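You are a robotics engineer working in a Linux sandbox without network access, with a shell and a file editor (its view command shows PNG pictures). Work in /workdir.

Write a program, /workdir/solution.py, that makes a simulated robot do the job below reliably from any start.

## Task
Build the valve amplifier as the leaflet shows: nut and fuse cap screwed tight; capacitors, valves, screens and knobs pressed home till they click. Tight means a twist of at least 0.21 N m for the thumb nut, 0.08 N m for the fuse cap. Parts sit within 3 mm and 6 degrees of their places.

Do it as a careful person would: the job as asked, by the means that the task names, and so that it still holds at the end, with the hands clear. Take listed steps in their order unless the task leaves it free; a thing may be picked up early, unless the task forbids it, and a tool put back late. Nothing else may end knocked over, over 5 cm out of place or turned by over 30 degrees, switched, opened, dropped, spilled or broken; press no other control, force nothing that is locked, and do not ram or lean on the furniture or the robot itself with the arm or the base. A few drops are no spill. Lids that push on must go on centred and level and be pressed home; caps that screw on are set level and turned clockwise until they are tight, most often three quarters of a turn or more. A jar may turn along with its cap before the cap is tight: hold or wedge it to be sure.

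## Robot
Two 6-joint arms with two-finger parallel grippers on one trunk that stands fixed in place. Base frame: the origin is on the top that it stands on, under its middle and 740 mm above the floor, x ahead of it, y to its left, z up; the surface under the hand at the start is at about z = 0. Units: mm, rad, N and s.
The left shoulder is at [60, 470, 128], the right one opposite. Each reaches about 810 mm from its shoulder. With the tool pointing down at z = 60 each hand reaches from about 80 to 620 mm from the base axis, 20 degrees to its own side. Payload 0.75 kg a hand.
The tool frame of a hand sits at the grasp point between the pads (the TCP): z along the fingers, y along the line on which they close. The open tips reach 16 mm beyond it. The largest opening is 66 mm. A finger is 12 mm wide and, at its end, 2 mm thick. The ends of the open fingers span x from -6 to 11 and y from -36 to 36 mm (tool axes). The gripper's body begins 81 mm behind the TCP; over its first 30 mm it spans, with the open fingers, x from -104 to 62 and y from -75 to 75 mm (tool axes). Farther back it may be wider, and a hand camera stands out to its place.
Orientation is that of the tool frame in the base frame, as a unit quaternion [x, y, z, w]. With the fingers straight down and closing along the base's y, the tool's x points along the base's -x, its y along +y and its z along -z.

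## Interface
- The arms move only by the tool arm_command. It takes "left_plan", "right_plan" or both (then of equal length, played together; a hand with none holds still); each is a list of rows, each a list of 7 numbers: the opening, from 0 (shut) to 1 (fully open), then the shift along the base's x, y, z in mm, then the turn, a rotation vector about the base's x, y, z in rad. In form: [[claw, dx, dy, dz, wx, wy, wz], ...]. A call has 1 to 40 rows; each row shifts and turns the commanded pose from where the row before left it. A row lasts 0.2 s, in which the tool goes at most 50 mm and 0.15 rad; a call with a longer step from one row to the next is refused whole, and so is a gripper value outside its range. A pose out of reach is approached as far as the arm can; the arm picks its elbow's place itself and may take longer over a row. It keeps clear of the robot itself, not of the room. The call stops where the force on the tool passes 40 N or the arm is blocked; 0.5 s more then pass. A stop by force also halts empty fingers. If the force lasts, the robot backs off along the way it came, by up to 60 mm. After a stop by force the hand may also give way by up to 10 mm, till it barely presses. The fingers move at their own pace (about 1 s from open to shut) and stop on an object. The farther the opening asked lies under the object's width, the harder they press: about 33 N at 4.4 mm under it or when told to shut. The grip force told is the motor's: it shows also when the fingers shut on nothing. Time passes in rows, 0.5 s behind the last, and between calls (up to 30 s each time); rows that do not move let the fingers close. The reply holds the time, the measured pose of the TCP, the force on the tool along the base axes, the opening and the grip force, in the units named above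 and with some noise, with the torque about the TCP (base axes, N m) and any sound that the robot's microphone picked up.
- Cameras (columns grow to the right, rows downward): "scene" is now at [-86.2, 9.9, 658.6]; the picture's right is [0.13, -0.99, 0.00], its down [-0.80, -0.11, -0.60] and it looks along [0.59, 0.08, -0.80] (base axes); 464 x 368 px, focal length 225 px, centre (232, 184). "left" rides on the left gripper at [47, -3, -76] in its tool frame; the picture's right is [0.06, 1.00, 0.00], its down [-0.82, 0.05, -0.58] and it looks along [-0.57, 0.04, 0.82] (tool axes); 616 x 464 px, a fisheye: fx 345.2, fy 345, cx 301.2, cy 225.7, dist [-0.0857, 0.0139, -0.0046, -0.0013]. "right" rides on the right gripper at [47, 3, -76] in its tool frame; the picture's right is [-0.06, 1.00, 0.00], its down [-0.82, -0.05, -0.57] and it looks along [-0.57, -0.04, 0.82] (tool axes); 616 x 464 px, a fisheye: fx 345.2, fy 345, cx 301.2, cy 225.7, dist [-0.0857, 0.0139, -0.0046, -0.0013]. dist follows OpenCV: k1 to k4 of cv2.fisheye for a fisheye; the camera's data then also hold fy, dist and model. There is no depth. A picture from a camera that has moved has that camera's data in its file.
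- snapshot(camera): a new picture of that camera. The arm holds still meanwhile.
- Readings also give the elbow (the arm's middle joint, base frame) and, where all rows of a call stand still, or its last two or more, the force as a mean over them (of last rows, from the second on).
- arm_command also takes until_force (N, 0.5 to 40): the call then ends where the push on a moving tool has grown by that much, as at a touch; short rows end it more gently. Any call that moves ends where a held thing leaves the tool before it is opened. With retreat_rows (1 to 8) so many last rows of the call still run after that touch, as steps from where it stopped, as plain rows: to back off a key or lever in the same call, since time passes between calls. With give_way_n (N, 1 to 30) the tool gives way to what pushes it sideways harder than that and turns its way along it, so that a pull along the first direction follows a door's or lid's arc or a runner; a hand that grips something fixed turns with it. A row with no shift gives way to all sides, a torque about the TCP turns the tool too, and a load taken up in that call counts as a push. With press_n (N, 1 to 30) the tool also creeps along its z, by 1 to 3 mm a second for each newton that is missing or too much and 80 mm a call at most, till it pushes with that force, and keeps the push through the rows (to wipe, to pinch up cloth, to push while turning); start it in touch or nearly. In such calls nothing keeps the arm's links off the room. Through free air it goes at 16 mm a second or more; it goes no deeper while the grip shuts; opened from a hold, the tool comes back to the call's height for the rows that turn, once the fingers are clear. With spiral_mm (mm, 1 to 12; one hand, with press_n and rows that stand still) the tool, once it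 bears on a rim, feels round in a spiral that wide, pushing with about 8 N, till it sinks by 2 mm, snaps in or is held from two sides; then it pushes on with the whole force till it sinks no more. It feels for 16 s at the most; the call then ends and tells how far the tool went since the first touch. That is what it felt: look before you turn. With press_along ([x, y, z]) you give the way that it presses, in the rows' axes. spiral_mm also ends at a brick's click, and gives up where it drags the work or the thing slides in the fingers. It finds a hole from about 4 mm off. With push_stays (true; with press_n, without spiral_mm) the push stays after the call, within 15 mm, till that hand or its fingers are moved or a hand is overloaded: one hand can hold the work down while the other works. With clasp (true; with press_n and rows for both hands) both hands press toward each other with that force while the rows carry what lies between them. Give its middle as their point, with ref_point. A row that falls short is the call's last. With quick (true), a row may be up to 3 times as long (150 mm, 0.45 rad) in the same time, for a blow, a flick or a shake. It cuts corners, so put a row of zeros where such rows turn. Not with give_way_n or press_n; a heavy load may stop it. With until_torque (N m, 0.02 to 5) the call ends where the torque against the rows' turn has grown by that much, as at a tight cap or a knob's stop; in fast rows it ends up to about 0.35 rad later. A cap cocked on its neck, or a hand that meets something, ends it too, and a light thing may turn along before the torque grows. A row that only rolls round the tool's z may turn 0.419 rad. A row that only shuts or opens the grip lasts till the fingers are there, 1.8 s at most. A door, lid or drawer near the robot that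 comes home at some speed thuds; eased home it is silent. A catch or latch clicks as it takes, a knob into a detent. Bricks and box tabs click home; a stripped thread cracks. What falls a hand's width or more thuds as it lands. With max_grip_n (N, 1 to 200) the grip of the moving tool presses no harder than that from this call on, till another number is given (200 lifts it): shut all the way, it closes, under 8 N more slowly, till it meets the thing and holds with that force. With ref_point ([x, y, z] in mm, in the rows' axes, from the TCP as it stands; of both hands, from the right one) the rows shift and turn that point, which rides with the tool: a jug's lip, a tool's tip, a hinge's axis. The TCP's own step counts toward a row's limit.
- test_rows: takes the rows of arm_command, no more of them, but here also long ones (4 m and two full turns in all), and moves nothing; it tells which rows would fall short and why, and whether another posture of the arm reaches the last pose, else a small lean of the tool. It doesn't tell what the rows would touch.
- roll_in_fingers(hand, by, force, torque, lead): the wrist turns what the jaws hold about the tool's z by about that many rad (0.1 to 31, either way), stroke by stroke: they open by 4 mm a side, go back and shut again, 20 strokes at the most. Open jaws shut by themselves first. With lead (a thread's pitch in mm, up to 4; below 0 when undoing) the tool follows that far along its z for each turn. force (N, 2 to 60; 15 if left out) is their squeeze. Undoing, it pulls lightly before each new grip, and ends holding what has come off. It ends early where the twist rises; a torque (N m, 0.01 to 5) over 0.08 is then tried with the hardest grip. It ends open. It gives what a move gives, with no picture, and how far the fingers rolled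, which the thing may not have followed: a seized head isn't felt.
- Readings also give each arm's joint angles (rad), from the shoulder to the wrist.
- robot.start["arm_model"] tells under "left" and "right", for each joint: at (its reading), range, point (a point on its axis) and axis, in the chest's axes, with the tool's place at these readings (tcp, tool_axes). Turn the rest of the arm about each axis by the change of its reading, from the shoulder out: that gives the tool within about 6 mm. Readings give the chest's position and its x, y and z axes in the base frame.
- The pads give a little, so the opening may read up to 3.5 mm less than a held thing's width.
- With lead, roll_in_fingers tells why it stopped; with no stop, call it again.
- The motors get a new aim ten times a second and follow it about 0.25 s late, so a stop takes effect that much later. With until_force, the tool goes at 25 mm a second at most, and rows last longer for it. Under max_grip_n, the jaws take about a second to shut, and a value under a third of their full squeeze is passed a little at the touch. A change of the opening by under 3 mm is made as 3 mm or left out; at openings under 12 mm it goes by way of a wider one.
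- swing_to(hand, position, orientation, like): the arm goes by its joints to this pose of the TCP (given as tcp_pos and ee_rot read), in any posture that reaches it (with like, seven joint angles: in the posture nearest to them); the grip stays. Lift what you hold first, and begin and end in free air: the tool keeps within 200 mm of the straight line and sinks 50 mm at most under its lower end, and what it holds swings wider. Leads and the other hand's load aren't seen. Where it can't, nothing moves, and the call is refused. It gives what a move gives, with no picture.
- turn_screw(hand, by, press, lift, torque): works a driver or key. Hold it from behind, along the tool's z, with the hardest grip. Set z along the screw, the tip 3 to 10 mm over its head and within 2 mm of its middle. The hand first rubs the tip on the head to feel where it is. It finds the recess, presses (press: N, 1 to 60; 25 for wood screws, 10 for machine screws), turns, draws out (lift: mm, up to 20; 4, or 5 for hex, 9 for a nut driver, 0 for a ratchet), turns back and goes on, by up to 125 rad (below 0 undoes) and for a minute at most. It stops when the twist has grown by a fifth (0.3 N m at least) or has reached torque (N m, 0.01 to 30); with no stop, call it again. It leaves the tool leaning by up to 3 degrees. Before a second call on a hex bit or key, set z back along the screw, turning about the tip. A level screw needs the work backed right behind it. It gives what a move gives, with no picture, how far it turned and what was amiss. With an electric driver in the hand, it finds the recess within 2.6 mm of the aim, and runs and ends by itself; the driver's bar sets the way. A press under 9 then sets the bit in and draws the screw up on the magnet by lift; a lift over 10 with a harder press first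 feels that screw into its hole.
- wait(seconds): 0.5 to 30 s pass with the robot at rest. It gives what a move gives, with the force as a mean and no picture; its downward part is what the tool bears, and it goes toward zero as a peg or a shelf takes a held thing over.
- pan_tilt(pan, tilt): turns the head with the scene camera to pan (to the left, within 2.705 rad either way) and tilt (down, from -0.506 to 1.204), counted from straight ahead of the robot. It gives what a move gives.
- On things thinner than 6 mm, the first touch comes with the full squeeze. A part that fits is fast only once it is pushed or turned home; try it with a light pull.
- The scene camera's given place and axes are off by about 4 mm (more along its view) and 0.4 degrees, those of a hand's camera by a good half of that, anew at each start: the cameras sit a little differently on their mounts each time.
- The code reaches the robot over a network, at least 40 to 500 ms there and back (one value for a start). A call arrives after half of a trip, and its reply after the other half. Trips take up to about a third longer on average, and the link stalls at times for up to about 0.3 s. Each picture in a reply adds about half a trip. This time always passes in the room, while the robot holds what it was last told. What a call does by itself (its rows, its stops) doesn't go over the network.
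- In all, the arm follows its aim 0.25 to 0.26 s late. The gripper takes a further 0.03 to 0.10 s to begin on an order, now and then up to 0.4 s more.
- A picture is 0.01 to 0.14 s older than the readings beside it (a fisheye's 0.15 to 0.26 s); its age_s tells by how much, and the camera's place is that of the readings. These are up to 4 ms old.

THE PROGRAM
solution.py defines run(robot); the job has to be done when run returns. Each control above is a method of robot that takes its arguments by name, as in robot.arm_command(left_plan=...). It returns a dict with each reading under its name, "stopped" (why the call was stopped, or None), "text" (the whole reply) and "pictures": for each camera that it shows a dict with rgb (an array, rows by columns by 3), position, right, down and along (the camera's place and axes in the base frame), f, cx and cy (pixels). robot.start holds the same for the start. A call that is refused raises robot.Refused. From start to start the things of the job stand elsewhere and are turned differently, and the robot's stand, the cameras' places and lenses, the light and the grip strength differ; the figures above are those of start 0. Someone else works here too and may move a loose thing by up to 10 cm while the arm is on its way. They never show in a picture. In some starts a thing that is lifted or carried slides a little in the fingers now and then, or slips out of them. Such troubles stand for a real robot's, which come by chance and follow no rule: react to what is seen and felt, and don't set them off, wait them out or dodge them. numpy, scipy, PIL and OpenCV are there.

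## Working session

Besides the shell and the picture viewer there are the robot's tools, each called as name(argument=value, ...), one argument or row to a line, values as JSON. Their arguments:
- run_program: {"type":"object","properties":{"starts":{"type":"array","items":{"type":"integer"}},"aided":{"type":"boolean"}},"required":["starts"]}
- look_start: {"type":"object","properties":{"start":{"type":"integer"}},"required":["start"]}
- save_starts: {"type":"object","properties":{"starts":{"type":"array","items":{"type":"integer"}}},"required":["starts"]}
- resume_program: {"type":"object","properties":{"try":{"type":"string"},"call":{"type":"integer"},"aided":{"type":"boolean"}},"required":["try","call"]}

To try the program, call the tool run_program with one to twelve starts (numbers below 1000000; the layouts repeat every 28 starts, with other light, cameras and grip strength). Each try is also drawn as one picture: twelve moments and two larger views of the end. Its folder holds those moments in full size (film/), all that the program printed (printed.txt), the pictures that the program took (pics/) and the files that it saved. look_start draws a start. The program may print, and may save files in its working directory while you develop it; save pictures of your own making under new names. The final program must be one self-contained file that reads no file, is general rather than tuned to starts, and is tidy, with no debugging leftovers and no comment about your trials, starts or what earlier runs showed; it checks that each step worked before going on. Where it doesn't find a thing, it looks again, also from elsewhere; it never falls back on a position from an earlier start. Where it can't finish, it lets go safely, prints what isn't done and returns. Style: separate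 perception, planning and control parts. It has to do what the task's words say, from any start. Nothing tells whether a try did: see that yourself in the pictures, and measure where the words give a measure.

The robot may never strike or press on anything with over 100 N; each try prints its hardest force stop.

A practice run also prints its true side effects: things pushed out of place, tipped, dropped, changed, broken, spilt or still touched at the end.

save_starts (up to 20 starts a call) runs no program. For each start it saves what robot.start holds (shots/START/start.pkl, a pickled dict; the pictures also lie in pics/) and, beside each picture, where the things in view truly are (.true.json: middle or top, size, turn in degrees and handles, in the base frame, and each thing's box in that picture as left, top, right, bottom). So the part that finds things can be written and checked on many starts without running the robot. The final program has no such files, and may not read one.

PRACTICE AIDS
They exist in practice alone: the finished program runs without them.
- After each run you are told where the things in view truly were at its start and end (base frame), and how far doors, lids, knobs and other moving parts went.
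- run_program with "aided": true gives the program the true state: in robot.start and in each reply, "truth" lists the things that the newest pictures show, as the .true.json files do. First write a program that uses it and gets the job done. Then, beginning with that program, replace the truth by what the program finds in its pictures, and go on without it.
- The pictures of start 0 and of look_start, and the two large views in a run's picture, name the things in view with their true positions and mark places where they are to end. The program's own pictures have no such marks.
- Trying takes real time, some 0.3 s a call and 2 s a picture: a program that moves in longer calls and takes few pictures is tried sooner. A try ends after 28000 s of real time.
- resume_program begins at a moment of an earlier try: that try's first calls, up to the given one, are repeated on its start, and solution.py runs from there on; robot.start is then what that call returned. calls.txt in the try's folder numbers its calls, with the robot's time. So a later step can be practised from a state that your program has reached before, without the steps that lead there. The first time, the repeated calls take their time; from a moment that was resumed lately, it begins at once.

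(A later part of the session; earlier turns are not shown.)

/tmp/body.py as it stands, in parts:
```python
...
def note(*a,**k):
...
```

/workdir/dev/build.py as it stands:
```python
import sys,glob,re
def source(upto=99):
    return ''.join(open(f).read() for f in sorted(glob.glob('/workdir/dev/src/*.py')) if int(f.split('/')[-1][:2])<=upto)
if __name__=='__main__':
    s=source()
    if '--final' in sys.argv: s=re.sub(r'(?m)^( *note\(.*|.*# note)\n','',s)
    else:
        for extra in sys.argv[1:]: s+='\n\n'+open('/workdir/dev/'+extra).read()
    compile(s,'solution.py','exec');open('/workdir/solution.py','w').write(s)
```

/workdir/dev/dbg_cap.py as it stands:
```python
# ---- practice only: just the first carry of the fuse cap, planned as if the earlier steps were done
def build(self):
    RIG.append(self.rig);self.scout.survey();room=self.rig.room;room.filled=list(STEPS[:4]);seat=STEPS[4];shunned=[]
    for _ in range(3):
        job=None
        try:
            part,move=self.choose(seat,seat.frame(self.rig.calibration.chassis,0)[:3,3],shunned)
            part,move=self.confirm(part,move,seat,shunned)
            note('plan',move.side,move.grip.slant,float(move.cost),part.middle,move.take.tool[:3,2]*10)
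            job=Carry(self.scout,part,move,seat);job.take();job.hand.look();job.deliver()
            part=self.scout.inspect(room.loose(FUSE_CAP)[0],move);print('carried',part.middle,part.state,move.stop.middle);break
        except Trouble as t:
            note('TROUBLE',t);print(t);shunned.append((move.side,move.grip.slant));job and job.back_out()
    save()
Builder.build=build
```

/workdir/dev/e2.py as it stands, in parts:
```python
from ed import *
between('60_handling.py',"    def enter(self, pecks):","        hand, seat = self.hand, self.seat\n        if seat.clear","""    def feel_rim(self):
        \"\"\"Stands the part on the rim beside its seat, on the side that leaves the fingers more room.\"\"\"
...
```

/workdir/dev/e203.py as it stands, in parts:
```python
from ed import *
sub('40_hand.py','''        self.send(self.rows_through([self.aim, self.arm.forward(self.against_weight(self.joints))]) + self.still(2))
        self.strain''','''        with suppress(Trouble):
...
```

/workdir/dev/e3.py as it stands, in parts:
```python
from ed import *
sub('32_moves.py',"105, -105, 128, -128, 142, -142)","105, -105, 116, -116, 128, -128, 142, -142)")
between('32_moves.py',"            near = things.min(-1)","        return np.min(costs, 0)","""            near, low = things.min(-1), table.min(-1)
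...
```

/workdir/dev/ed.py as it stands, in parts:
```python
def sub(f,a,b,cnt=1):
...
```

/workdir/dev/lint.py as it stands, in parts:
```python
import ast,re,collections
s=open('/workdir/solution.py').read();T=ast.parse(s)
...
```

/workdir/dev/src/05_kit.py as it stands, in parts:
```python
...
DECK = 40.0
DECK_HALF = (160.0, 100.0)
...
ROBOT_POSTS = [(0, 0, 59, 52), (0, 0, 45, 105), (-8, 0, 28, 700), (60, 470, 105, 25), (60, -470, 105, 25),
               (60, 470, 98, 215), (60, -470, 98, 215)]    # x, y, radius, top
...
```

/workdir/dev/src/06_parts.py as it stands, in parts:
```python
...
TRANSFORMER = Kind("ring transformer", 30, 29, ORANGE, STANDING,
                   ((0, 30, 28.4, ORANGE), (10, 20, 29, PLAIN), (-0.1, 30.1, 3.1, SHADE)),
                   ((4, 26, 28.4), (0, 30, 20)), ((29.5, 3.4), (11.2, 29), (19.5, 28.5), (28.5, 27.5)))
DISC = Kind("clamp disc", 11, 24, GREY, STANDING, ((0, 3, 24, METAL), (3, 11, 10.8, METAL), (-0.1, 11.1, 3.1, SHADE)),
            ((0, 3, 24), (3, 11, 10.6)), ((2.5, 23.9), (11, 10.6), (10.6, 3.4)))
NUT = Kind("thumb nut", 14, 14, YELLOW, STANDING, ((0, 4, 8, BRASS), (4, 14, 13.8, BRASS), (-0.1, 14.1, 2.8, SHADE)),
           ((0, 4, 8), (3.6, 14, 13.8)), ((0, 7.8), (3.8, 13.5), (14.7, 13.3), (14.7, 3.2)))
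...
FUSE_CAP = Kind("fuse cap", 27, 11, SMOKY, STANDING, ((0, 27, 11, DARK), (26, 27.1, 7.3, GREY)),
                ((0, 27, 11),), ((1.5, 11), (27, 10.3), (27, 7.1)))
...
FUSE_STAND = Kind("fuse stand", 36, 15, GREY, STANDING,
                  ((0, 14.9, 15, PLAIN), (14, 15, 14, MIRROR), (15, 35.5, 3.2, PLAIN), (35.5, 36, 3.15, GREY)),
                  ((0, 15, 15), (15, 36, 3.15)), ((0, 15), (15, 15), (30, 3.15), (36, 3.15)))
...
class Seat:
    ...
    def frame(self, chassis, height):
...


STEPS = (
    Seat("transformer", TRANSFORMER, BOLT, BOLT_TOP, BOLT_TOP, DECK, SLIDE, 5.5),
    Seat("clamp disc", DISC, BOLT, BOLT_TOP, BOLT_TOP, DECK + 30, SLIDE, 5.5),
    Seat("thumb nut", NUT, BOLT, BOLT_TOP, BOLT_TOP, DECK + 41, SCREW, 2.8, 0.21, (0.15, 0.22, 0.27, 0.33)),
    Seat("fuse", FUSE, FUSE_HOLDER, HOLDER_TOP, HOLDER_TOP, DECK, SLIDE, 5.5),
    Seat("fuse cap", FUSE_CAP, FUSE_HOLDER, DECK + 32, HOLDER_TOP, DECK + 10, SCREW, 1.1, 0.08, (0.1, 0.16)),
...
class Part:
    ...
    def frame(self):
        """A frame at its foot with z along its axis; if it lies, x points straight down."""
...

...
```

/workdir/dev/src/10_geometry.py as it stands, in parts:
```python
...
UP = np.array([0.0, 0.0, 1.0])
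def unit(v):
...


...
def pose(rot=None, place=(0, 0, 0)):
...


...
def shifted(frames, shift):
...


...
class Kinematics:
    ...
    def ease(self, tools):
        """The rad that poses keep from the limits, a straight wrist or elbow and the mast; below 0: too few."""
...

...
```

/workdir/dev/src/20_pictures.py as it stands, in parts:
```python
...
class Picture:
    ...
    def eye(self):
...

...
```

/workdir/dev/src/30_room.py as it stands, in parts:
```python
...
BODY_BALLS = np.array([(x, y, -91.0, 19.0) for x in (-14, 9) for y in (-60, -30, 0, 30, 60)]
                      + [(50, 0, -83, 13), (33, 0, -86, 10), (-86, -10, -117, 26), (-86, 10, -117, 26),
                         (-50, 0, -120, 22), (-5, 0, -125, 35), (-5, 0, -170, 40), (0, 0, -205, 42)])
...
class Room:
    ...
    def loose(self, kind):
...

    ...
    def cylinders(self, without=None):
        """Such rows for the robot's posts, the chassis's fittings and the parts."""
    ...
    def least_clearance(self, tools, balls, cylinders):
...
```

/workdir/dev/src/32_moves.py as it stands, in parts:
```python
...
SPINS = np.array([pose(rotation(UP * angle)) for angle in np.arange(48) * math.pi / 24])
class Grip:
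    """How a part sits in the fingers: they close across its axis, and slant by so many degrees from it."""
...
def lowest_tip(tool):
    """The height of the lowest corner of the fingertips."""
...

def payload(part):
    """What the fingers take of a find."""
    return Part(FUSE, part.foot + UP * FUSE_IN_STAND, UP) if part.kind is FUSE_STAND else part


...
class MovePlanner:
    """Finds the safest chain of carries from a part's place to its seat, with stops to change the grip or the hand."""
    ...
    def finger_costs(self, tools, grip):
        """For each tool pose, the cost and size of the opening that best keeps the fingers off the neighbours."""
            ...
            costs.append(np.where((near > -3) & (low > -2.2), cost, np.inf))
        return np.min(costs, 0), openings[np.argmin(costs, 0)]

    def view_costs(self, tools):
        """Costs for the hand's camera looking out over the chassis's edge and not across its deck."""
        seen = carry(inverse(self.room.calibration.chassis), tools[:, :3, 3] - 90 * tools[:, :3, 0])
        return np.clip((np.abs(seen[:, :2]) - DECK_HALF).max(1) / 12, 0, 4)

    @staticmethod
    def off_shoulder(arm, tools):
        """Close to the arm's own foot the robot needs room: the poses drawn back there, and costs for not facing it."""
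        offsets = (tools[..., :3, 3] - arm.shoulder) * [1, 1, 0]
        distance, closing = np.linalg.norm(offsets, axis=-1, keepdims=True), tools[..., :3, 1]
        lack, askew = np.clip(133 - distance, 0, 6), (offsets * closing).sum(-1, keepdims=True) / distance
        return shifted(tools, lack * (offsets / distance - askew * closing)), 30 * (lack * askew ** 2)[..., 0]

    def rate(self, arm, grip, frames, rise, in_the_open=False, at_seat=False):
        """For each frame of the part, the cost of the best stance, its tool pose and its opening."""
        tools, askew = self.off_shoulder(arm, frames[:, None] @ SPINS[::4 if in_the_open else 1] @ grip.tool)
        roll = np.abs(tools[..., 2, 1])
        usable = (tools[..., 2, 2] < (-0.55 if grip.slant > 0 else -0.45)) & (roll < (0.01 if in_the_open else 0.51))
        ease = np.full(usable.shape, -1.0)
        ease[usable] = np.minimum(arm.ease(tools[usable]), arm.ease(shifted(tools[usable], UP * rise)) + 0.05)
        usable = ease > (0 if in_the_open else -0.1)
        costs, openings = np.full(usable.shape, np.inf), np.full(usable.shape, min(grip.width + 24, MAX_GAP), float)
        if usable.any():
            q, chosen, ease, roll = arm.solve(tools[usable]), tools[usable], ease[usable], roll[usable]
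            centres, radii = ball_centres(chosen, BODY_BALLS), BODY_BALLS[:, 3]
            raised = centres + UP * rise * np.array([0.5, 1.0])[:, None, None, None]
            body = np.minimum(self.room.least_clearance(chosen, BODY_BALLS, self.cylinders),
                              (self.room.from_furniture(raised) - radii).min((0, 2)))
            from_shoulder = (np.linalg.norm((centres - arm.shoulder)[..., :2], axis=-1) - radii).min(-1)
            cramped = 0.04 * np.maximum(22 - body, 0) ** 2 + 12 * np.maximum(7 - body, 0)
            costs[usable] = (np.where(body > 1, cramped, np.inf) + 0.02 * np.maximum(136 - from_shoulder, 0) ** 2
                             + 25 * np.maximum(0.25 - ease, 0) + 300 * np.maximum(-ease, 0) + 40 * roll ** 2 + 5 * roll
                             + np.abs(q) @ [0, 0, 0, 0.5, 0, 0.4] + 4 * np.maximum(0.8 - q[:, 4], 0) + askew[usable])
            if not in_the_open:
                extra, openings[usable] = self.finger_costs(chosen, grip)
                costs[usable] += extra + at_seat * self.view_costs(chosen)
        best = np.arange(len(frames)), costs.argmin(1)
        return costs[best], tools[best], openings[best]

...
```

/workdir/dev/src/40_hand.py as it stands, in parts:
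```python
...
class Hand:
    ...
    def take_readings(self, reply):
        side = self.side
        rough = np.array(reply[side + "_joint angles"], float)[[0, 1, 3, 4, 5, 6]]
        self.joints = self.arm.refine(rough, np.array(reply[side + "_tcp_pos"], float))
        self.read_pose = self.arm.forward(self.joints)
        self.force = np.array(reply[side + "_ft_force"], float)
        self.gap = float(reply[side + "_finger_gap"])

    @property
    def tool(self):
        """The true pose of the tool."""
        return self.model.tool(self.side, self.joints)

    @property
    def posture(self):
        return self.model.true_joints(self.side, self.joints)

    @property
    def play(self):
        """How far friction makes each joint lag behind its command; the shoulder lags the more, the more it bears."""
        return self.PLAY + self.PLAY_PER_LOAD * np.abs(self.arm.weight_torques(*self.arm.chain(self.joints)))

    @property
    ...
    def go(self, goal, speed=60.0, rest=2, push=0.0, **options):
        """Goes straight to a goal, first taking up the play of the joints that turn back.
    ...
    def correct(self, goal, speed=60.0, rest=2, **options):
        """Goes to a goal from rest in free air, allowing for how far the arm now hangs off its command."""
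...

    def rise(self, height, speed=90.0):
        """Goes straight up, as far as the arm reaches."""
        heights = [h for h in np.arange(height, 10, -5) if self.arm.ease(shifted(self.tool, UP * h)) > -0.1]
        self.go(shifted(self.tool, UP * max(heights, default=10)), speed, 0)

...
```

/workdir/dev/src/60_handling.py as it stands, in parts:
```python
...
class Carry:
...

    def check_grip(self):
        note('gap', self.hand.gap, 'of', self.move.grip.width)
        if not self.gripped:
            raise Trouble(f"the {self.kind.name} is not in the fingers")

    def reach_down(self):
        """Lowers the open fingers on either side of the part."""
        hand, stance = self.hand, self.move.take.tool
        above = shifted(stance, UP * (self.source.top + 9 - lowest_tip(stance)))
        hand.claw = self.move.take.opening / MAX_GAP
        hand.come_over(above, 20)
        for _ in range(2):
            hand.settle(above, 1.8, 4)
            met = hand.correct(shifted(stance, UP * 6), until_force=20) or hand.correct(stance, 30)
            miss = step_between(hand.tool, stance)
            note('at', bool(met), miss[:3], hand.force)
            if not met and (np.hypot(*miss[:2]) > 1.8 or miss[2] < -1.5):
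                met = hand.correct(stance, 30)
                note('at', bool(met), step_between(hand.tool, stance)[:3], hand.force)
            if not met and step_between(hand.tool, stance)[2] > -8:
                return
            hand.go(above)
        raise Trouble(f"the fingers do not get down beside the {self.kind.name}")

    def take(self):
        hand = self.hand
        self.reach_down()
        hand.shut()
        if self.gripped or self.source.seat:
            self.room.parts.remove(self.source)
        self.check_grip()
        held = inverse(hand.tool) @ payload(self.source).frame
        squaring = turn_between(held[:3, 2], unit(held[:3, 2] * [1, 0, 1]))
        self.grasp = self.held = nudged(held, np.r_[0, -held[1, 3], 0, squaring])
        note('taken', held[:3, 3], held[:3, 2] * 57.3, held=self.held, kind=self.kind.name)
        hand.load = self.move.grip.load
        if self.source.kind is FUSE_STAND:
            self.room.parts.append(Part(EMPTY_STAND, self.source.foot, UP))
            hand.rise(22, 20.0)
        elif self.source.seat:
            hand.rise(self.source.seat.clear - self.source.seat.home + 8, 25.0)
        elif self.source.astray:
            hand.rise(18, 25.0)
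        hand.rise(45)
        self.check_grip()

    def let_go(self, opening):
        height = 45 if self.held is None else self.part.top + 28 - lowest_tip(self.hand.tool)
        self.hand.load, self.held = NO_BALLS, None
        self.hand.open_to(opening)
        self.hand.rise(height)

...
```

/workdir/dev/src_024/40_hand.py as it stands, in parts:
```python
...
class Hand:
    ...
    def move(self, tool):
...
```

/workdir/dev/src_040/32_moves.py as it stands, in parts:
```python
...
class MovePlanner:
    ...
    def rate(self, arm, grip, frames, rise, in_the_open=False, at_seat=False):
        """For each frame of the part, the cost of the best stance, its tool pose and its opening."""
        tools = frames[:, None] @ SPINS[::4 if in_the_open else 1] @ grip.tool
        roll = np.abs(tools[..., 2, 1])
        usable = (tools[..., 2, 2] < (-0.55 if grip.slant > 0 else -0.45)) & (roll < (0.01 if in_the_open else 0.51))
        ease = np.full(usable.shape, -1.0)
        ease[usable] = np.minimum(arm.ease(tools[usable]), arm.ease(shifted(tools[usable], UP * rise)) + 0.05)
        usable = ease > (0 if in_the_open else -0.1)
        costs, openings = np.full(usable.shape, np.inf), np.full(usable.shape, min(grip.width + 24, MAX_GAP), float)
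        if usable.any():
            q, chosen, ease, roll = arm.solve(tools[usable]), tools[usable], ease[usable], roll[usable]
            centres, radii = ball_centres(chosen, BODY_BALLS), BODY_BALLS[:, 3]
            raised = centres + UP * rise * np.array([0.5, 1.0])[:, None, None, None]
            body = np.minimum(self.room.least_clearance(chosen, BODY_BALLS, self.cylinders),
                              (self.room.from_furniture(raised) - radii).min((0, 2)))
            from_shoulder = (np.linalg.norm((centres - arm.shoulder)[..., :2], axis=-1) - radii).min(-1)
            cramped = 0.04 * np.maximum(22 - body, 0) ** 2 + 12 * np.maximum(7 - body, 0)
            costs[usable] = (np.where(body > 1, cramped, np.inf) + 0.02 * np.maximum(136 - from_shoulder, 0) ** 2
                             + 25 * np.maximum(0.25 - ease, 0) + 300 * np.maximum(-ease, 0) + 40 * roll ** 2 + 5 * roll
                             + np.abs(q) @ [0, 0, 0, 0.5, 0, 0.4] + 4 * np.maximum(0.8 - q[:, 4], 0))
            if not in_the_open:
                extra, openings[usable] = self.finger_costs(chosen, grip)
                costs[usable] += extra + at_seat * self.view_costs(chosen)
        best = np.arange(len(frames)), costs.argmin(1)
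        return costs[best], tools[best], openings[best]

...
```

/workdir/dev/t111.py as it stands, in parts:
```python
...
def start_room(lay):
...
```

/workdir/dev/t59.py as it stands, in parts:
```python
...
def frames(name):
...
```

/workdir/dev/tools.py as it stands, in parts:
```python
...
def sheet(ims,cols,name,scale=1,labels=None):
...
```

```bash
cd /workdir/dev; cp src_040/* src/; grep -n "rise(" src/*.py | cut -c1-150
python3 - <<'E'
from ed import *
sub('32_moves.py','''def payload(part):''','''def crowding(arm, frames):
    """From 0 to 1, how close parts stand to the arm's own foot, where the robot lets the hand in only low and head on."""
    distance = np.linalg.norm((frames[..., :3, 3] - arm.shoulder)[..., :2], axis=-1)
    return np.clip((143 - distance) / 12, 0, 1) * (frames[..., 2, 2] > 0.9)


def payload(part):''')
sub('32_moves.py','''        tools = frames[:, None] @ SPINS[::4 if in_the_open else 1] @ grip.tool
''','''        tools = frames[:, None] @ SPINS[::4 if in_the_open else 1] @ grip.tool
        tools, askew = self.stand_off(arm, frames, tools)
''')
sub('32_moves.py','''4 * np.maximum(0.8 - q[:, 4], 0))''','''4 * np.maximum(0.8 - q[:, 4], 0) + askew[usable])''')
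sub('32_moves.py','''    def rate(self, arm,''','''    @staticmethod
    def stand_off(arm, frames, tools):
        """The tool poses drawn back from the arm's foot where their part is close to it, and costs for not facing it."""
        close, closing = crowding(arm, frames)[:, None, None], tools[..., :3, 1]
        outward = unit((frames[:, None, :3, 3] - arm.shoulder) * [1, 1, 0])
        askew = (outward * closing).sum(-1, keepdims=True)
        return shifted(tools, 6 * close * (outward - askew * closing)), 300 * (close * askew ** 2)[..., 0]

    def rate(self, arm,''')
sub('40_hand.py','''    def rise(self, height, speed=90.0):
        """Goes straight up, as far as the arm reaches."""
        heights = [h for h in np.arange(height, 10, -5) if self.arm.ease(shifted(self.tool, UP * h)) > -0.1]
        self.go(shifted(self.tool, UP * max(heights, default=10)), speed, 0)''','''    def rise(self, height, speed=90.0, way=UP):
        """Goes up in a straight line, as far as the arm reaches."""
        heights = [h for h in np.arange(height, 10, -5) if self.arm.ease(shifted(self.tool, way * h)) > -0.1]
        self.go(shifted(self.tool, way * max(heights, default=10)), speed, 0)''')
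sub('60_handling.py','''    def check_grip(self):''','''    @property
    def way(self):
        """The line along which the fingers come to the part and leave: plumb, but by the arm's foot their own."""
        fingers = self.move.take.tool[:3, 2]
        return UP + crowding(self.hand.arm, self.source.frame) * (fingers / fingers[2] - UP)

    def check_grip(self):''')
sub('60_handling.py','above = shifted(stance, UP * (self.source.top + 9','above = shifted(stance, self.way * (self.source.top + 9')
sub('60_handling.py','hand.correct(shifted(stance, UP * 6), until_force=20)','hand.correct(shifted(stance, self.way * 6), until_force=20)')
sub('60_handling.py','        hand.rise(45)\n','        hand.rise(45, way=self.way)\n')
sub('60_handling.py','''        height = 45 if self.held is None else self.part.top + 28 - lowest_tip(self.hand.tool)
''','''        height, way = (45, self.way) if self.held is None else (self.part.top + 28 - lowest_tip(self.hand.tool), UP)
''')
sub('60_handling.py','self.hand.rise(height)','self.hand.rise(height, way=way)')
E
sed -n 10,12p src/10_geometry.py; grep -n "held = None\|held, .*None\|, None$" src/60_handling.py
cat > t154.py <<'E'
from t111 import *
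room=start_room(19);room.filled=list(STEPS[:4]);room.parts=[p for p in room.parts if p.kind not in (TRANSFORMER,DISC,NUT,FUSE_STAND)]
part=room.loose(FUSE_CAP)[0];arm=room.calibration.arms['left'];print(DECK_HALF,DECK)
cyl=room.cylinders(part);others=cyl[len(ROBOT_POSTS):]
for slant in (20,28,36,43,50):
    g=Grip(FUSE_CAP,slant);P=MovePlanner(room,part,STEPS[4],[]);T=pose(np.eye(3),part.foot)[None,None]@SPINS@g.tool;T,_=P.stand_off(arm,part.frame[None],T);T=T[0,14:24]
    print(slant,'body',room.least_clearance(T,BODY_BALLS,others).round(),'posts',room.least_clearance(T,BODY_BALLS,cyl).round(),'fing',P.finger_costs(T,g)[0].round())
E
OMP_NUM_THREADS=1 python3 t154.py; OMP_NUM_THREADS=1 python3 t153.py
```

```text
src/20_pictures.py:137:    def rise(self, image, width=0.75):
src/20_pictures.py:181:        found, good = scan.peaks(scan.rise(image), 0.03)
src/22_chassis.py:125:                             [-3 * scan.rise(blue, 0.5), scan.rise(light, 0.5) / level], scan.ridge(light) / level)
src/40_hand.py:171:    def rise(self, height, speed=90.0):
src/40_hand.py:207:            self.rise(25, 50.0)
src/60_handling.py:63:            hand.rise(22, 20.0)
src/60_handling.py:65:            hand.rise(self.source.seat.clear - self.source.seat.home + 8, 25.0)
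src/60_handling.py:67:            hand.rise(18, 25.0)
src/60_handling.py:68:        hand.rise(45)
src/60_handling.py:75:        self.hand.rise(height)
src/60_handling.py:100:                self.hand.rise(30)
src/60_handling.py:241:            self.hand.rise(17)
src/60_handling.py:305:            self.hand.rise(30)
src/60_handling.py:354:            hand.rise(lift, 40.0)
def unit(v):
    return v / np.maximum(np.linalg.norm(v, axis=-1, keepdims=True), 1e-12)

14:        self.grasp = self.held = None
79:        self.hand.load, self.held = NO_BALLS, None
(160.0, 100.0) 40.0
20 body [23. 20. 21. 24. 31. 34. 39. 45. 46. 49.] posts [-0. -0. -0. -1. -1. -0. -0. -0.  0.  1.] fing [ 1.  0.  0.  0.  0.  0.  0.  1.  5. 10.]
28 body [11. 10. 14. 14. 14. 15. 22. 26. 35. 42.] posts [11. 10. 14. 14. 14. 14. 14. 13. 12. 12.] fing [ 1.  0.  0.  0.  0.  0.  0.  1.  5. 10.]
36 body [-4. -4. -8. -8. -8. -7.  1.  4. 17. 30.] posts [-4. -4. -8. -8. -8. -7.  1.  4. 17. 27.] fing [0. 0. 0. 0. 0. 0. 0. 0. 0. 2.]
43 body [-17. -17. -26. -26. -26. -18. -17. -11.   7.  21.] posts [-17. -17. -26. -26. -26. -18. -17. -11.   7.  21.] fing [3. 5. 5. 4. 2. 0. 0. 0. 0. 2.]
50 body [-36. -36. -36. -36. -36. -36. -33. -15.   4.   4.] posts [-36. -36. -36. -36. -36. -36. -33. -15.   4.   4.] fing [inf inf inf inf inf 14.  2.  0.  0.  3.]
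left 28 30.7 d 130 rel -3 body [13.87] [300.  380.   13.5] 38.0 True
left 28 42.7 d 130 rel -3 body [13.87] [300.  380.   13.5] 38.0 True
left 28 54.7 d 130 rel -3 body [13.87] [300.  380.   13.5] 38.0 True
left 28 66.7 d 130 rel -3 body [13.87] [300.  380.   13.5] 38.0 True
left 28 78.7 d 130 rel -3 body [13.87] [300.  380.   13.5] 38.0 True
left 28 90.7 d 130 rel -3 body [13.87] [300.  380.   13.5] 38.0 True
```

```bash
cd /workdir/dev; sed -i 's/for _ in range(3):/for _ in range(2):/' dbg_cap.py; python3 build.py dbg_plain.py dbg_cap.py
```

```text
(no output)
```

run_program(
  starts=[467,19,47,327],
  aided=true,
)

```text
start 467: the program ran to its end; ended at 168 s after 71 calls; force stops 0; side effects: none; picture: runs/044_start467/film.png
truly, at the start (base frame, mm): amplifier chassis middle [195.0, 196.0, 46.0], turned 0.0 degrees; ring transformer middle [310.0, 609.0, 15.0], turned 12.0 degrees; clamp disc middle [506.0, 530.0, 6.0], turned 101.0 degrees; fuse middle [307.0, 41.0, 20.0], turned -81.0 degrees; thumb nut middle [350.0, -87.0, 7.0], turned 32.0 degrees; blue capacitor middle [475.0, 233.0, 15.0], turned 58.0 degrees; blue capacitor middle [455.0, -27.0, 15.0], turned 12.0 degrees; red rectifier valve middle [553.0, -98.0, 13.0], turned 120.0 degrees; large black valve middle [359.0, 462.0, 16.0], turned -65.0 degrees; large black valve middle [445.0, 303.0, 16.0], turned 20.0 degrees; small green valve middle [290.0, 458.0, 10.0], turned -123.0 degrees; valve screen middle [370.0, -189.0, 15.0], turned 75.0 degrees; small green valve middle [459.0, 96.0, 10.0], turned 75.0 degrees; valve screen middle [503.0, 444.0, 15.0], turned 47.0 degrees; small green valve middle [419.0, 579.0, 10.0], turned -54.0 degrees; valve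 screen middle [232.0, 31.0, 15.0], turned -145.0 degrees
truly, at the end (base frame, mm): amplifier chassis middle [195.0, 196.0, 46.0], turned 0.0 degrees; ring transformer middle [310.0, 609.0, 15.0], turned 12.0 degrees; clamp disc middle [506.0, 530.0, 6.0], turned 101.0 degrees; fuse middle [307.0, 41.0, 20.0], turned -81.0 degrees; thumb nut middle [350.0, -87.0, 7.0], turned 32.0 degrees; blue capacitor middle [475.0, 233.0, 15.0], turned 58.0 degrees; blue capacitor middle [455.0, -27.0, 15.0], turned 12.0 degrees; red rectifier valve middle [553.0, -98.0, 13.0], turned 120.0 degrees; large black valve middle [359.0, 462.0, 16.0], turned -65.0 degrees; large black valve middle [445.0, 303.0, 16.0], turned 20.0 degrees; small green valve middle [290.0, 458.0, 10.0], turned -123.0 degrees; valve screen middle [370.0, -189.0, 15.0], turned 75.0 degrees; small green valve middle [459.0, 96.0, 10.0], turned 75.0 degrees; valve screen middle [503.0, 444.0, 15.0], turned 47.0 degrees; small green valve middle [419.0, 579.0, 10.0], turned -54.0 degrees; valve screen middle [232.0, 31.0, 15.0], turned -145.0 degrees
carried [301.6 380.3  13.5] standing [300.  380.   13.5]

start 19: the program ran to its end; ended at 174 s after 71 calls; force stops 0; side effects: none; picture: runs/044_start19/film.png
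truly, at the start (base frame, mm): amplifier chassis middle [195.0, 196.0, 46.0], turned 0.0 degrees; ring transformer middle [310.0, 610.0, 15.0], turned 12.0 degrees; clamp disc middle [506.0, 530.0, 6.0], turned 101.0 degrees; fuse middle [307.0, 41.0, 20.0], turned -80.0 degrees; thumb nut middle [350.0, -86.0, 7.0], turned 32.0 degrees; blue capacitor middle [475.0, 234.0, 15.0], turned 58.0 degrees; blue capacitor middle [455.0, -27.0, 15.0], turned 12.0 degrees; red rectifier valve middle [553.0, -98.0, 13.0], turned 120.0 degrees; large black valve middle [359.0, 462.0, 16.0], turned -65.0 degrees; large black valve middle [445.0, 303.0, 16.0], turned 20.0 degrees; small green valve middle [290.0, 458.0, 10.0], turned -123.0 degrees; valve screen middle [370.0, -189.0, 15.0], turned 75.0 degrees; small green valve middle [459.0, 96.0, 10.0], turned 75.0 degrees; valve screen middle [503.0, 445.0, 15.0], turned 47.0 degrees; small green valve middle [419.0, 579.0, 10.0], turned -54.0 degrees; valve screen middle [232.0, 31.0, 15.0], turned -145.0 degrees
truly, at the end (base frame, mm): amplifier chassis middle [195.0, 196.0, 46.0], turned 0.0 degrees; ring transformer middle [310.0, 610.0, 15.0], turned 12.0 degrees; clamp disc middle [506.0, 530.0, 6.0], turned 101.0 degrees; fuse middle [307.0, 41.0, 20.0], turned -80.0 degrees; thumb nut middle [350.0, -86.0, 7.0], turned 32.0 degrees; blue capacitor middle [475.0, 234.0, 15.0], turned 58.0 degrees; blue capacitor middle [455.0, -27.0, 15.0], turned 12.0 degrees; red rectifier valve middle [553.0, -98.0, 13.0], turned 120.0 degrees; large black valve middle [359.0, 462.0, 16.0], turned -65.0 degrees; large black valve middle [445.0, 303.0, 16.0], turned 20.0 degrees; small green valve middle [290.0, 458.0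, 10.0], turned -123.0 degrees; valve screen middle [370.0, -189.0, 15.0], turned 75.0 degrees; small green valve middle [459.0, 96.0, 10.0], turned 75.0 degrees; valve screen middle [503.0, 445.0, 15.0], turned 47.0 degrees; small green valve middle [419.0, 579.0, 10.0], turned -54.0 degrees; valve screen middle [232.0, 31.0, 15.0], turned -145.0 degrees
carried [300.9 378.4  13.5] standing [300.  380.   13.5]

start 47: the program ran to its end; ended at 162 s after 69 calls; force stops 0; side effects: none; picture: runs/044_start47/film.png
truly, at the start (base frame, mm): amplifier chassis middle [195.0, 196.0, 46.0], turned 0.0 degrees; ring transformer middle [310.0, 609.0, 15.0], turned 12.0 degrees; clamp disc middle [506.0, 530.0, 6.0], turned 101.0 degrees; thumb nut middle [350.0, -87.0, 7.0], turned 32.0 degrees; blue capacitor middle [475.0, 233.0, 15.0], turned 58.0 degrees; blue capacitor middle [455.0, -27.0, 15.0], turned 12.0 degrees; red rectifier valve middle [553.0, -98.0, 13.0], turned 120.0 degrees; large black valve middle [359.0, 462.0, 16.0], turned -65.0 degrees; large black valve middle [445.0, 303.0, 16.0], turned 20.0 degrees; small green valve middle [290.0, 458.0, 10.0], turned -123.0 degrees; valve screen middle [370.0, -189.0, 15.0], turned 75.0 degrees; small green valve middle [459.0, 96.0, 10.0], turned 75.0 degrees; valve screen middle [503.0, 444.0, 15.0], turned 47.0 degrees; small green valve middle [419.0, 579.0, 10.0], turned -54.0 degrees; valve screen middle [232.0, 31.0, 15.0], turned -145.0 degrees; red knob middle [257.0, -102.0, 10.0], turned -123.0 degrees
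truly, at the end (base frame, mm): amplifier chassis middle [195.0, 196.0, 46.0], turned 0.0 degrees; ring transformer middle [310.0, 609.0, 15.0], turned 12.0 degrees; clamp disc middle [506.0, 530.0, 6.0], turned 101.0 degrees; fuse middle [307.0, 41.0, 20.0], turned -81.0 degrees; thumb nut middle [350.0, -87.0, 7.0], turned 32.0 degrees; blue capacitor middle [475.0, 233.0, 15.0], turned 58.0 degrees; blue capacitor middle [455.0, -27.0, 15.0], turned 12.0 degrees; red rectifier valve middle [553.0, -98.0, 13.0], turned 120.0 degrees; large black valve middle [359.0, 462.0, 16.0], turned -65.0 degrees; large black valve middle [445.0, 303.0, 16.0], turned 20.0 degrees; small green valve middle [290.0, 458.0, 10.0], turned -123.0 degrees; valve screen middle [370.0, -189.0, 15.0], turned 75.0 degrees; small green valve middle [459.0, 96.0, 10.0], turned 75.0 degrees; valve screen middle [503.0, 444.0, 15.0], turned 47.0 degrees; small green valve middle [419.0, 579.0, 10.0], turned -54.0 degrees; valve screen middle [232.0, 31.0, 15.0], turned -145.0 degrees
carried [297.4 380.6  13.5] standing [300.  380.   13.5]

start 327: the program ran to its end; ended at 174 s after 69 calls; force stops 0; side effects: none; picture: runs/044_start327/film.png
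truly, at the start (base frame, mm): amplifier chassis middle [195.0, 196.0, 46.0], turned 0.0 degrees; ring transformer middle [310.0, 609.0, 15.0], turned 12.0 degrees; clamp disc middle [506.0, 530.0, 6.0], turned 101.0 degrees; fuse middle [307.0, 41.0, 20.0], turned -81.0 degrees; thumb nut middle [350.0, -87.0, 7.0], turned 32.0 degrees; blue capacitor middle [475.0, 233.0, 15.0], turned 58.0 degrees; blue capacitor middle [455.0, -27.0, 15.0], turned 12.0 degrees; red rectifier valve middle [553.0, -98.0, 13.0], turned 120.0 degrees; large black valve middle [359.0, 462.0, 16.0], turned -65.0 degrees; large black valve middle [445.0, 303.0, 16.0], turned 20.0 degrees; small green valve middle [290.0, 458.0, 10.0], turned -123.0 degrees; valve screen middle [370.0, -189.0, 15.0], turned 75.0 degrees; small green valve middle [459.0, 96.0, 10.0], turned 75.0 degrees; valve screen middle [503.0, 444.0, 15.0], turned 47.0 degrees; small green valve middle [419.0, 579.0, 10.0], turned -54.0 degrees; valve screen middle [232.0, 31.0, 15.0], turned -145.0 degrees
truly, at the end (base frame, mm): amplifier chassis middle [195.0, 196.0, 46.0], turned 0.0 degrees; ring transformer middle [310.0, 609.0, 15.0], turned 12.0 degrees; fuse middle [307.0, 41.0, 20.0], turned -81.0 degrees; thumb nut middle [350.0, -87.0, 7.0], turned 32.0 degrees; blue capacitor middle [475.0, 233.0, 15.0], turned 58.0 degrees; blue capacitor middle [455.0, -27.0, 15.0], turned 12.0 degrees; red rectifier valve middle [553.0, -98.0, 13.0], turned 120.0 degrees; large black valve middle [359.0, 462.0, 16.0], turned -65.0 degrees; large black valve middle [445.0, 303.0, 16.0], turned 20.0 degrees; small green valve middle [290.0, 458.0, 10.0], turned -123.0 degrees; valve screen middle [370.0,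 -189.0, 15.0], turned 75.0 degrees; small green valve middle [459.0, 96.0, 10.0], turned 75.0 degrees; valve screen middle [503.0, 444.0, 15.0], turned 47.0 degrees; small green valve middle [419.0, 579.0, 10.0], turned -54.0 degrees; valve screen middle [232.0, 31.0, 15.0], turned -145.0 degrees; red knob middle [257.0, -102.0, 10.0], turned -123.0 degrees
carried [297.2 379.4  13.5] standing [300.  380.   13.5]
```

```bash
cd /workdir/dev; cp final_040.py ../solution.py; for s in 467 19 47 327; do echo == $s; sed -n '/plan/,$p' ../runs/044_start$s/notes.txt | head -22 | sed 's/left hand out of reach, approached as far as the arm can//' | cut -c1-150; done
```

```text
== 467
[57 145s] plan left 28 25.27 [144.3 376.   13.5] [-3.3  3.3 -8.8]
[59 149s]    settled 1 [ 0.9 -0.2 -1.4] [ 0.1 -0.1  0.3]
[61 153s] at False [-0.4  0.4  0. ] [ 0.5 -0.4  3.3]
[62 155s] gap 21.60 of 22
[62 155s] taken [-2.7  0.1 27.8] [ 26.8   0.1 -50.6]
[63 156s] gap 21.60 of 22
[65 159s] gap 21.60 of 22
[66 160s]    settled 1 [ 0.2 -0.3  0. ] [ 0.  -0.  -0.1]
[67 163s]     stopped in row 8 (left hand): the force on the tool changed by as much as was asked; the commanded pose now lies on the row's line, as f
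[67 163s] touch z off -0.39 [ 1.4 -0.6  0.2]
[67 163s] gap 21.60 of 22
[71 168s] look fuse cap standing fit 0.76 view 1.00 way 1.00 0.00 moved [ 0.9 -0.7  0. ] turn 0.00
== 19
[57 150s] plan left 28 24.90 [144.9 375.9  13.5] [-3.3  3.3 -8.8]
[59 155s]    settled 1 [-1.3  0.3  0.3] [ 0.2 -0.   0. ]
[61 159s] at False [-0.3  0.3  0.5] [ 1.1 -1.   3.4]
[62 161s] gap 21.80 of 22
[62 161s] taken [-3.6  0.5 26.6] [ 27.   -0.3 -50.5]
[63 162s] gap 21.80 of 22
[65 165s] gap 21.80 of 22
[66 166s]    settled 1 [-0.9  0.5 -0. ] [0.2 0.  0.1]
[67 168s]     stopped in row 8 (left hand): the force on the tool changed by as much as was asked; the commanded pose now lies on the row's line, as f
[67 168s] touch z off -0.90 [ 5.4 -2.6  4.2]
[67 168s] gap 21.80 of 22
[71 174s] look fuse cap standing fit 0.73 view 1.00 way 1.00 0.00 moved [-0.4 -0.9  0. ] turn 0.00
== 47
[55 140s] plan left 28 28.58 [141.3 379.1  13.5] [-3.3  3.3 -8.8]
[57 145s]    settled 1 [ 0.5  0.4 -2.2] [-0.1 -0.2 -0.2]
[59 148s] at False [-0.3  1.1 -0.9] [ 1.1 -1.7  4.3]
[60 150s] gap 21.60 of 22
[60 150s] taken [-3.   0.5 28.7] [ 27.    0.3 -50.6]
[61 152s] gap 21.60 of 22
[63 154s] gap 21.60 of 22
[64 155s]    settled 1 [ 1.  -0.6 -0.1] [ 0.1  0.2 -0. ]
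[65 157s]     stopped in row 8 (left hand): the force on the tool changed by as much as was asked; the commanded pose now lies on the row's line, as f
[65 157s] touch z off -1.20 [ 3.2 -1.5  3.9]
[65 157s] gap 21.60 of 22
[69 162s] look fuse cap standing fit 0.67 view 1.00 way 1.00 0.00 moved [-0.9  0.1  0. ] turn 0.00
== 327
[55 150s] plan left 28 29.54 [140.5 379.7  13.5] [-3.3  3.3 -8.8]
[57 155s]    settled 1 [ 1.3 -0.7  0.4] [-0.2 -0.4  0.4]
[59 159s] at False [-0.7  0.7 -0.1] [ 0.8 -0.3  2.9]
[60 160s] gap 21.80 of 22
[60 160s] taken [-2.3 -0.5 28.2] [ 26.6  -0.4 -50.7]
[61 162s] gap 21.80 of 22
[63 164s] gap 21.80 of 22
[64 166s]    settled 1 [ 0.4  1.5 -1. ] [-0.2  0.2 -0. ]
[65 168s]     stopped in row 9 (left hand): the force on the tool changed by as much as was asked; the commanded pose now lies on the row's line, as f
[65 168s] touch z off -0.22 [ 3.3 -1.9  2.4]
[65 168s] gap 21.80 of 22
[69 174s] look fuse cap standing fit 0.73 view 1.00 way 1.00 0.00 moved [-1.4  0.1  0. ] turn 0.00
```

```bash
cd /workdir/dev; python3 build.py --final; python3 lint.py; awk 'length>120{print FILENAME": "FNR": "length}' ../solution.py; diff final_040.py ../solution.py; (OMP_NUM_THREADS=1 python3 t152.py 0 > b0.txt 2>&1 &  OMP_NUM_THREADS=1 python3 t152.py 1 > b1.txt 2>&1; wait); diff <(cat a0.txt a1.txt | sort -n | sed 's/seg [0-9]*//') <(cat b0.txt b1.txt | sort -n| sed 's/seg [0-9]*//')
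cat > t151.py <<'E'
import glob,sys, numpy as np, cv2
from PIL import Image
from tools import sheet
run=sys.argv[1];ims=[];labels=[]
for d in sorted(glob.glob(f'/workdir/runs/{run}_start*')):
    im=np.array(Image.open(sorted(glob.glob(d+'/film/*.png'))[-1]).convert('RGB'));print(d,im.shape)
    ims.append(im[90:330,150:490]);labels.append(d[-3:])
for k in range(2): sheet(ims[6*k:6*k+6],3,'end%d'%k,scale=1.8,labels=labels[6*k:6*k+6])
E
python3 t151.py 040 | tail -1
```

```text
unused refit 789 {'place'}
1644 122 """From 0 to 1, how close parts stand to the arm's own foot, where the robot lets the hand in only low and head on."""
1718 121 """The tool poses drawn back from the arm's foot where their part is close to it, and costs for not facing it."""
../solution.py: 1644: 122
../solution.py: 1718: 121
1642a1643,1648
> def crowding(arm, frames):
>     """From 0 to 1, how close parts stand to the arm's own foot, where the robot lets the hand in only low and head on."""
>     distance = np.linalg.norm((frames[..., :3, 3] - arm.shoulder)[..., :2], axis=-1)
>     return np.clip((143 - distance) / 12, 0, 1) * (frames[..., 2, 2] > 0.9)
> 
> 
1709a1716,1723
>     @staticmethod
>     def stand_off(arm, frames, tools):
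>         """The tool poses drawn back from the arm's foot where their part is close to it, and costs for not facing it."""
>         close, closing = crowding(arm, frames)[:, None, None], tools[..., :3, 1]
>         outward = unit((frames[:, None, :3, 3] - arm.shoulder) * [1, 1, 0])
>         askew = (outward * closing).sum(-1, keepdims=True)
>         return shifted(tools, 6 * close * (outward - askew * closing)), 300 * (close * askew ** 2)[..., 0]
> 
1712a1727
>         tools, askew = self.stand_off(arm, frames, tools)
1729c1744
<                              + np.abs(q) @ [0, 0, 0, 0.5, 0, 0.4] + 4 * np.maximum(0.8 - q[:, 4], 0))
---
>                              + np.abs(q) @ [0, 0, 0, 0.5, 0, 0.4] + 4 * np.maximum(0.8 - q[:, 4], 0) + askew[usable])
1983,1986c1998,2001
<     def rise(self, height, speed=90.0):
<         """Goes straight up, as far as the arm reaches."""
<         heights = [h for h in np.arange(height, 10, -5) if self.arm.ease(shifted(self.tool, UP * h)) > -0.1]
<         self.go(shifted(self.tool, UP * max(heights, default=10)), speed, 0)
---
>     def rise(self, height, speed=90.0, way=UP):
>         """Goes up in a straight line, as far as the arm reaches."""
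>         heights = [h for h in np.arange(height, 10, -5) if self.arm.ease(shifted(self.tool, way * h)) > -0.1]
>         self.go(shifted(self.tool, way * max(heights, default=10)), speed, 0)
2280a2296,2301
>     @property
>     def way(self):
>         """The line along which the fingers come to the part and leave: plumb, but by the arm's foot their own."""
>         fingers = self.move.take.tool[:3, 2]
>         return UP + crowding(self.hand.arm, self.source.frame) * (fingers / fingers[2] - UP)
> 
2288c2309
<         above = shifted(stance, UP * (self.source.top + 9 - lowest_tip(stance)))
---
>         above = shifted(stance, self.way * (self.source.top + 9 - lowest_tip(stance)))
2293c2314
<             met = hand.correct(shifted(stance, UP * 6), until_force=20) or hand.correct(stance, 30)
---
>             met = hand.correct(shifted(stance, self.way * 6), until_force=20) or hand.correct(stance, 30)
2320c2341
<         hand.rise(45)
---
>         hand.rise(45, way=self.way)
2324c2345
<         height = 45 if self.held is None else self.part.top + 28 - lowest_tip(self.hand.tool)
---
>         height, way = (45, self.way) if self.held is None else (self.part.top + 28 - lowest_tip(self.hand.tool), UP)
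2327c2348
<         self.hand.rise(height)
---
>         self.hand.rise(height, way=way)
11c11
< 19 fuse cap standing d 120 left 36 cost 27  rel -31 body 18 [300. 380.  14.]
---
> 19 fuse cap standing d 120 left 28 cost 31  rel -3 body 14 [300. 380.  14.]
15c15
< 24 TONE standing d 142 left 28 cost 12  rel -9 body 27 None
---
> 24 TONE standing d 142 left 28 cost 13  rel -9 body 27 None
/workdir/runs/040_start470 (400, 640, 3)
```

View /workdir/v/end0.png

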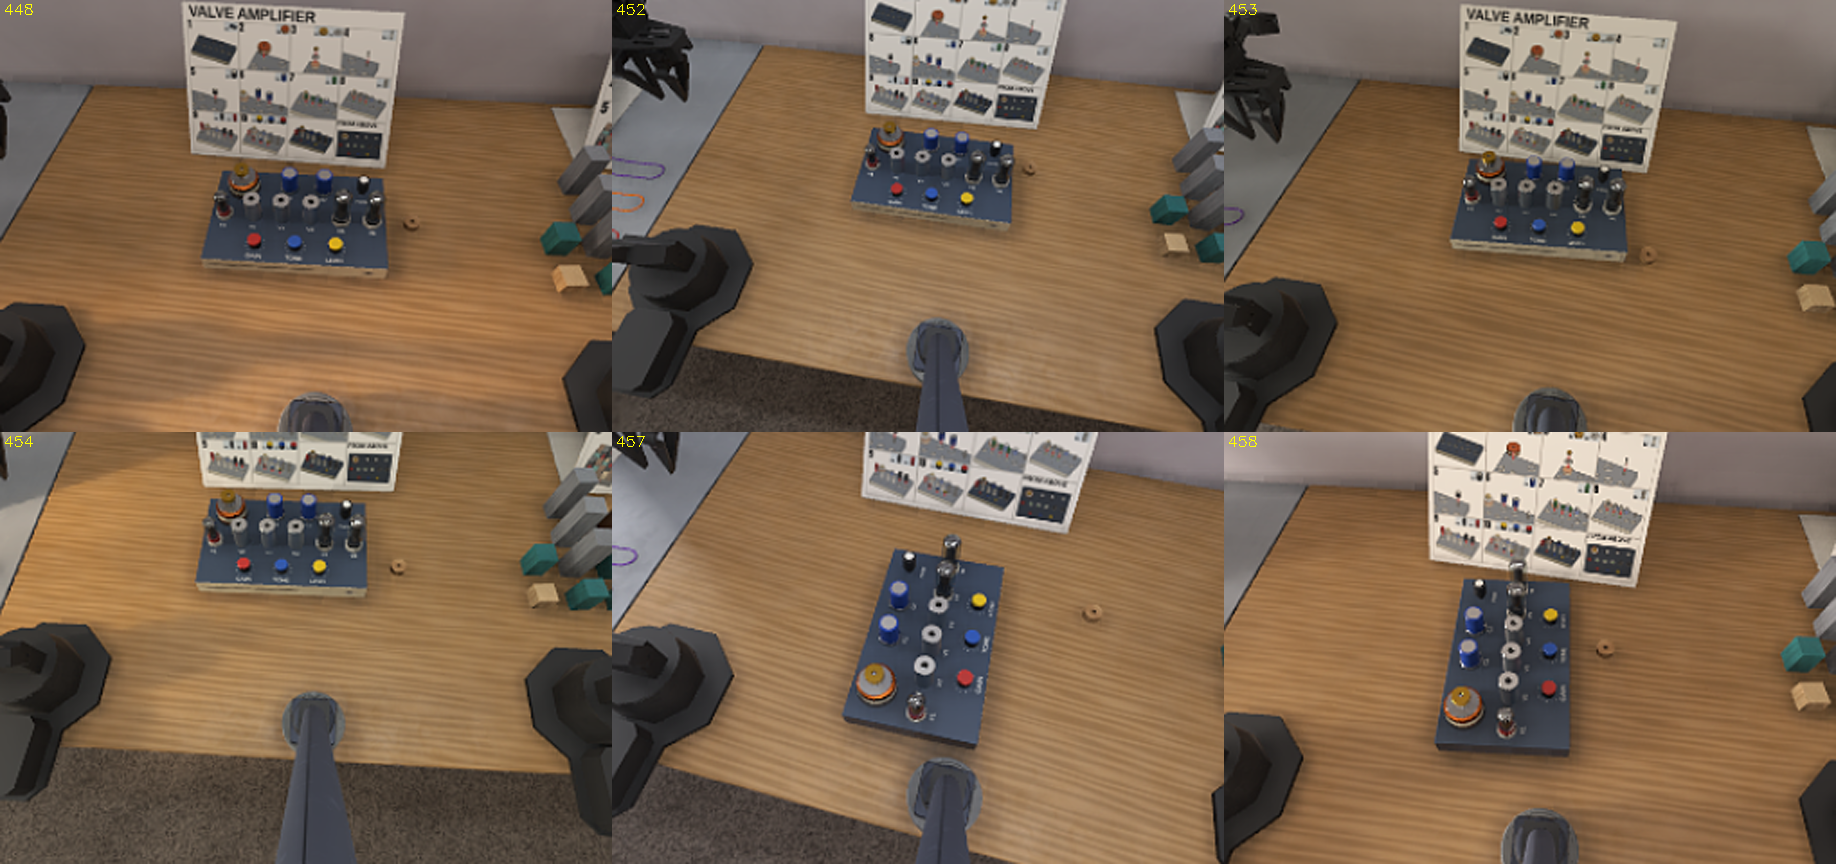

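View /workdir/v/end1.png

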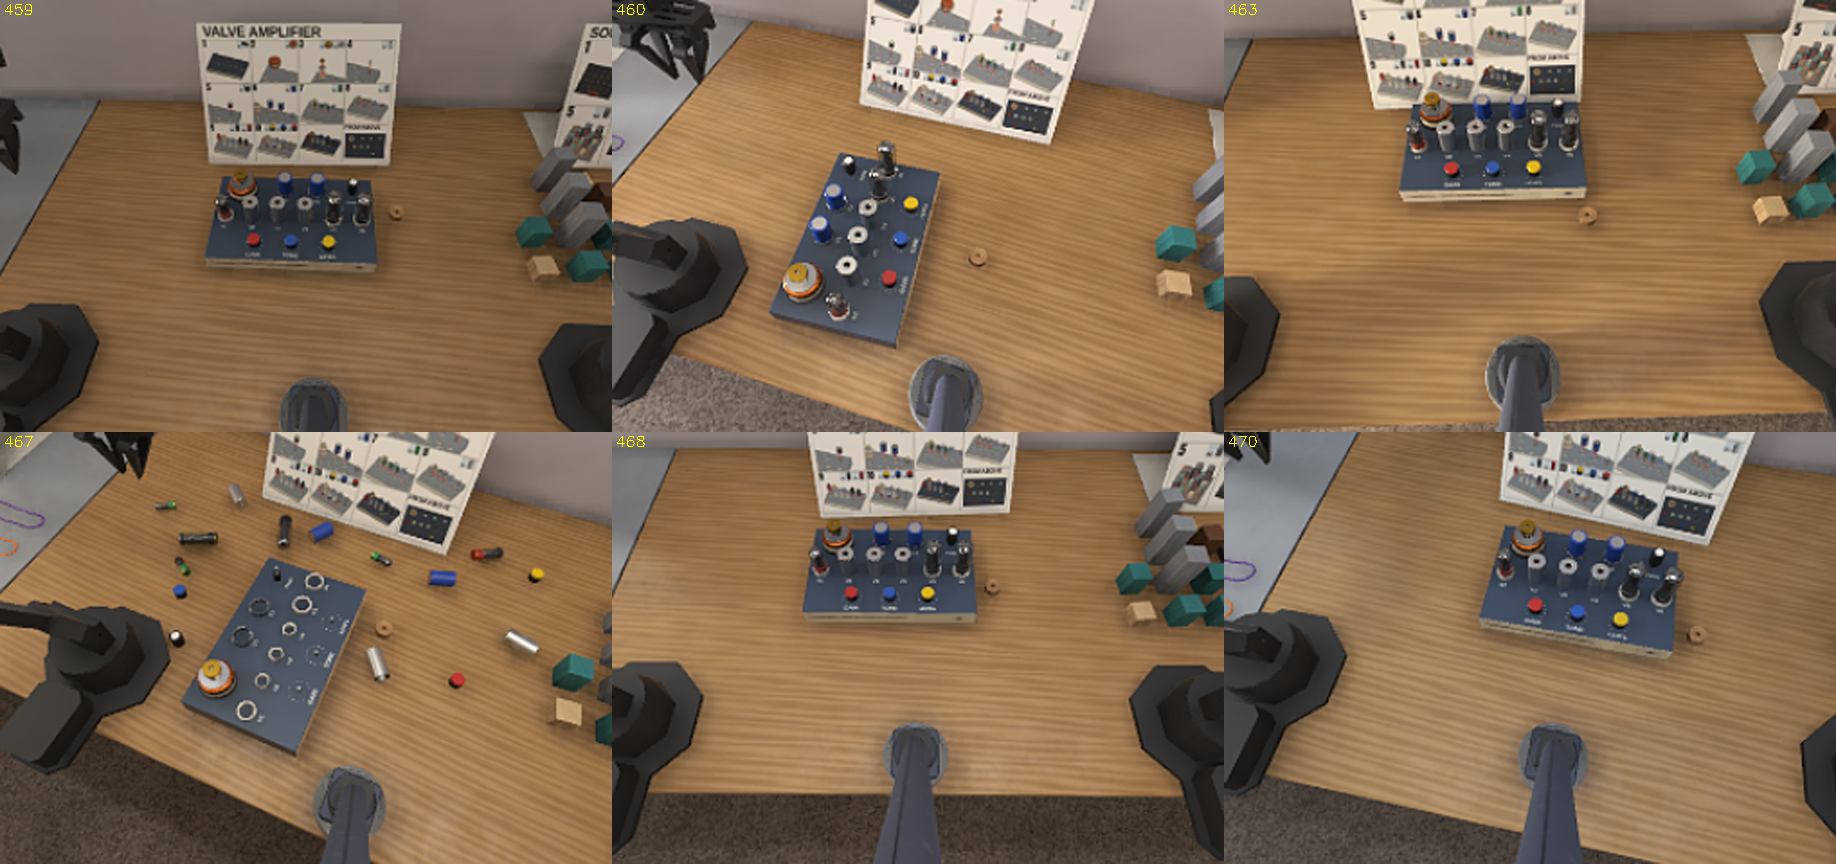

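```bash
cd /workdir/dev; python3 - <<'E'
from ed import *
sub('32_moves.py','"""From 0 to 1, how close parts stand to the arm\'s own foot, where the robot lets the hand in only low and head on."""','"""From 0 to 1, how close parts stand to the arm\'s own foot, where the hand may come only low and head on."""')
sub('32_moves.py','"""The tool poses drawn back from the arm\'s foot where their part is close to it, and costs for not facing it."""','"""The tool poses, drawn back where their part is close to the arm\'s foot, and costs for not facing that."""')
sub('60_handling.py','"""The line along which the fingers come to the part and leave: plumb, but by the arm\'s foot their own."""','"""How the fingers come to the part and leave with it: plumb, or near the arm\'s foot along their slant."""')
E
OMP_NUM_THREADS=1 timeout 130 python3 mock.py 009_start22 2>&1 | tail -5 | cut -c1-200; python3 build.py --final; python3 lint.py; awk 'length>120' ../solution.py; grep -c "note(" ../solution.py; cp ../solution.py final_045.py; rm -rf src_045; cp -r src src_045; wc -l ../solution.py; ls ../runs | grep -E "start(47[6-9]|4[89][0-9]|50[0-9])$"
```

```text
The amplifier is built.
t 1572.8000000001146
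unused refit 789 {'place'}
0
2730 ../solution.py
```

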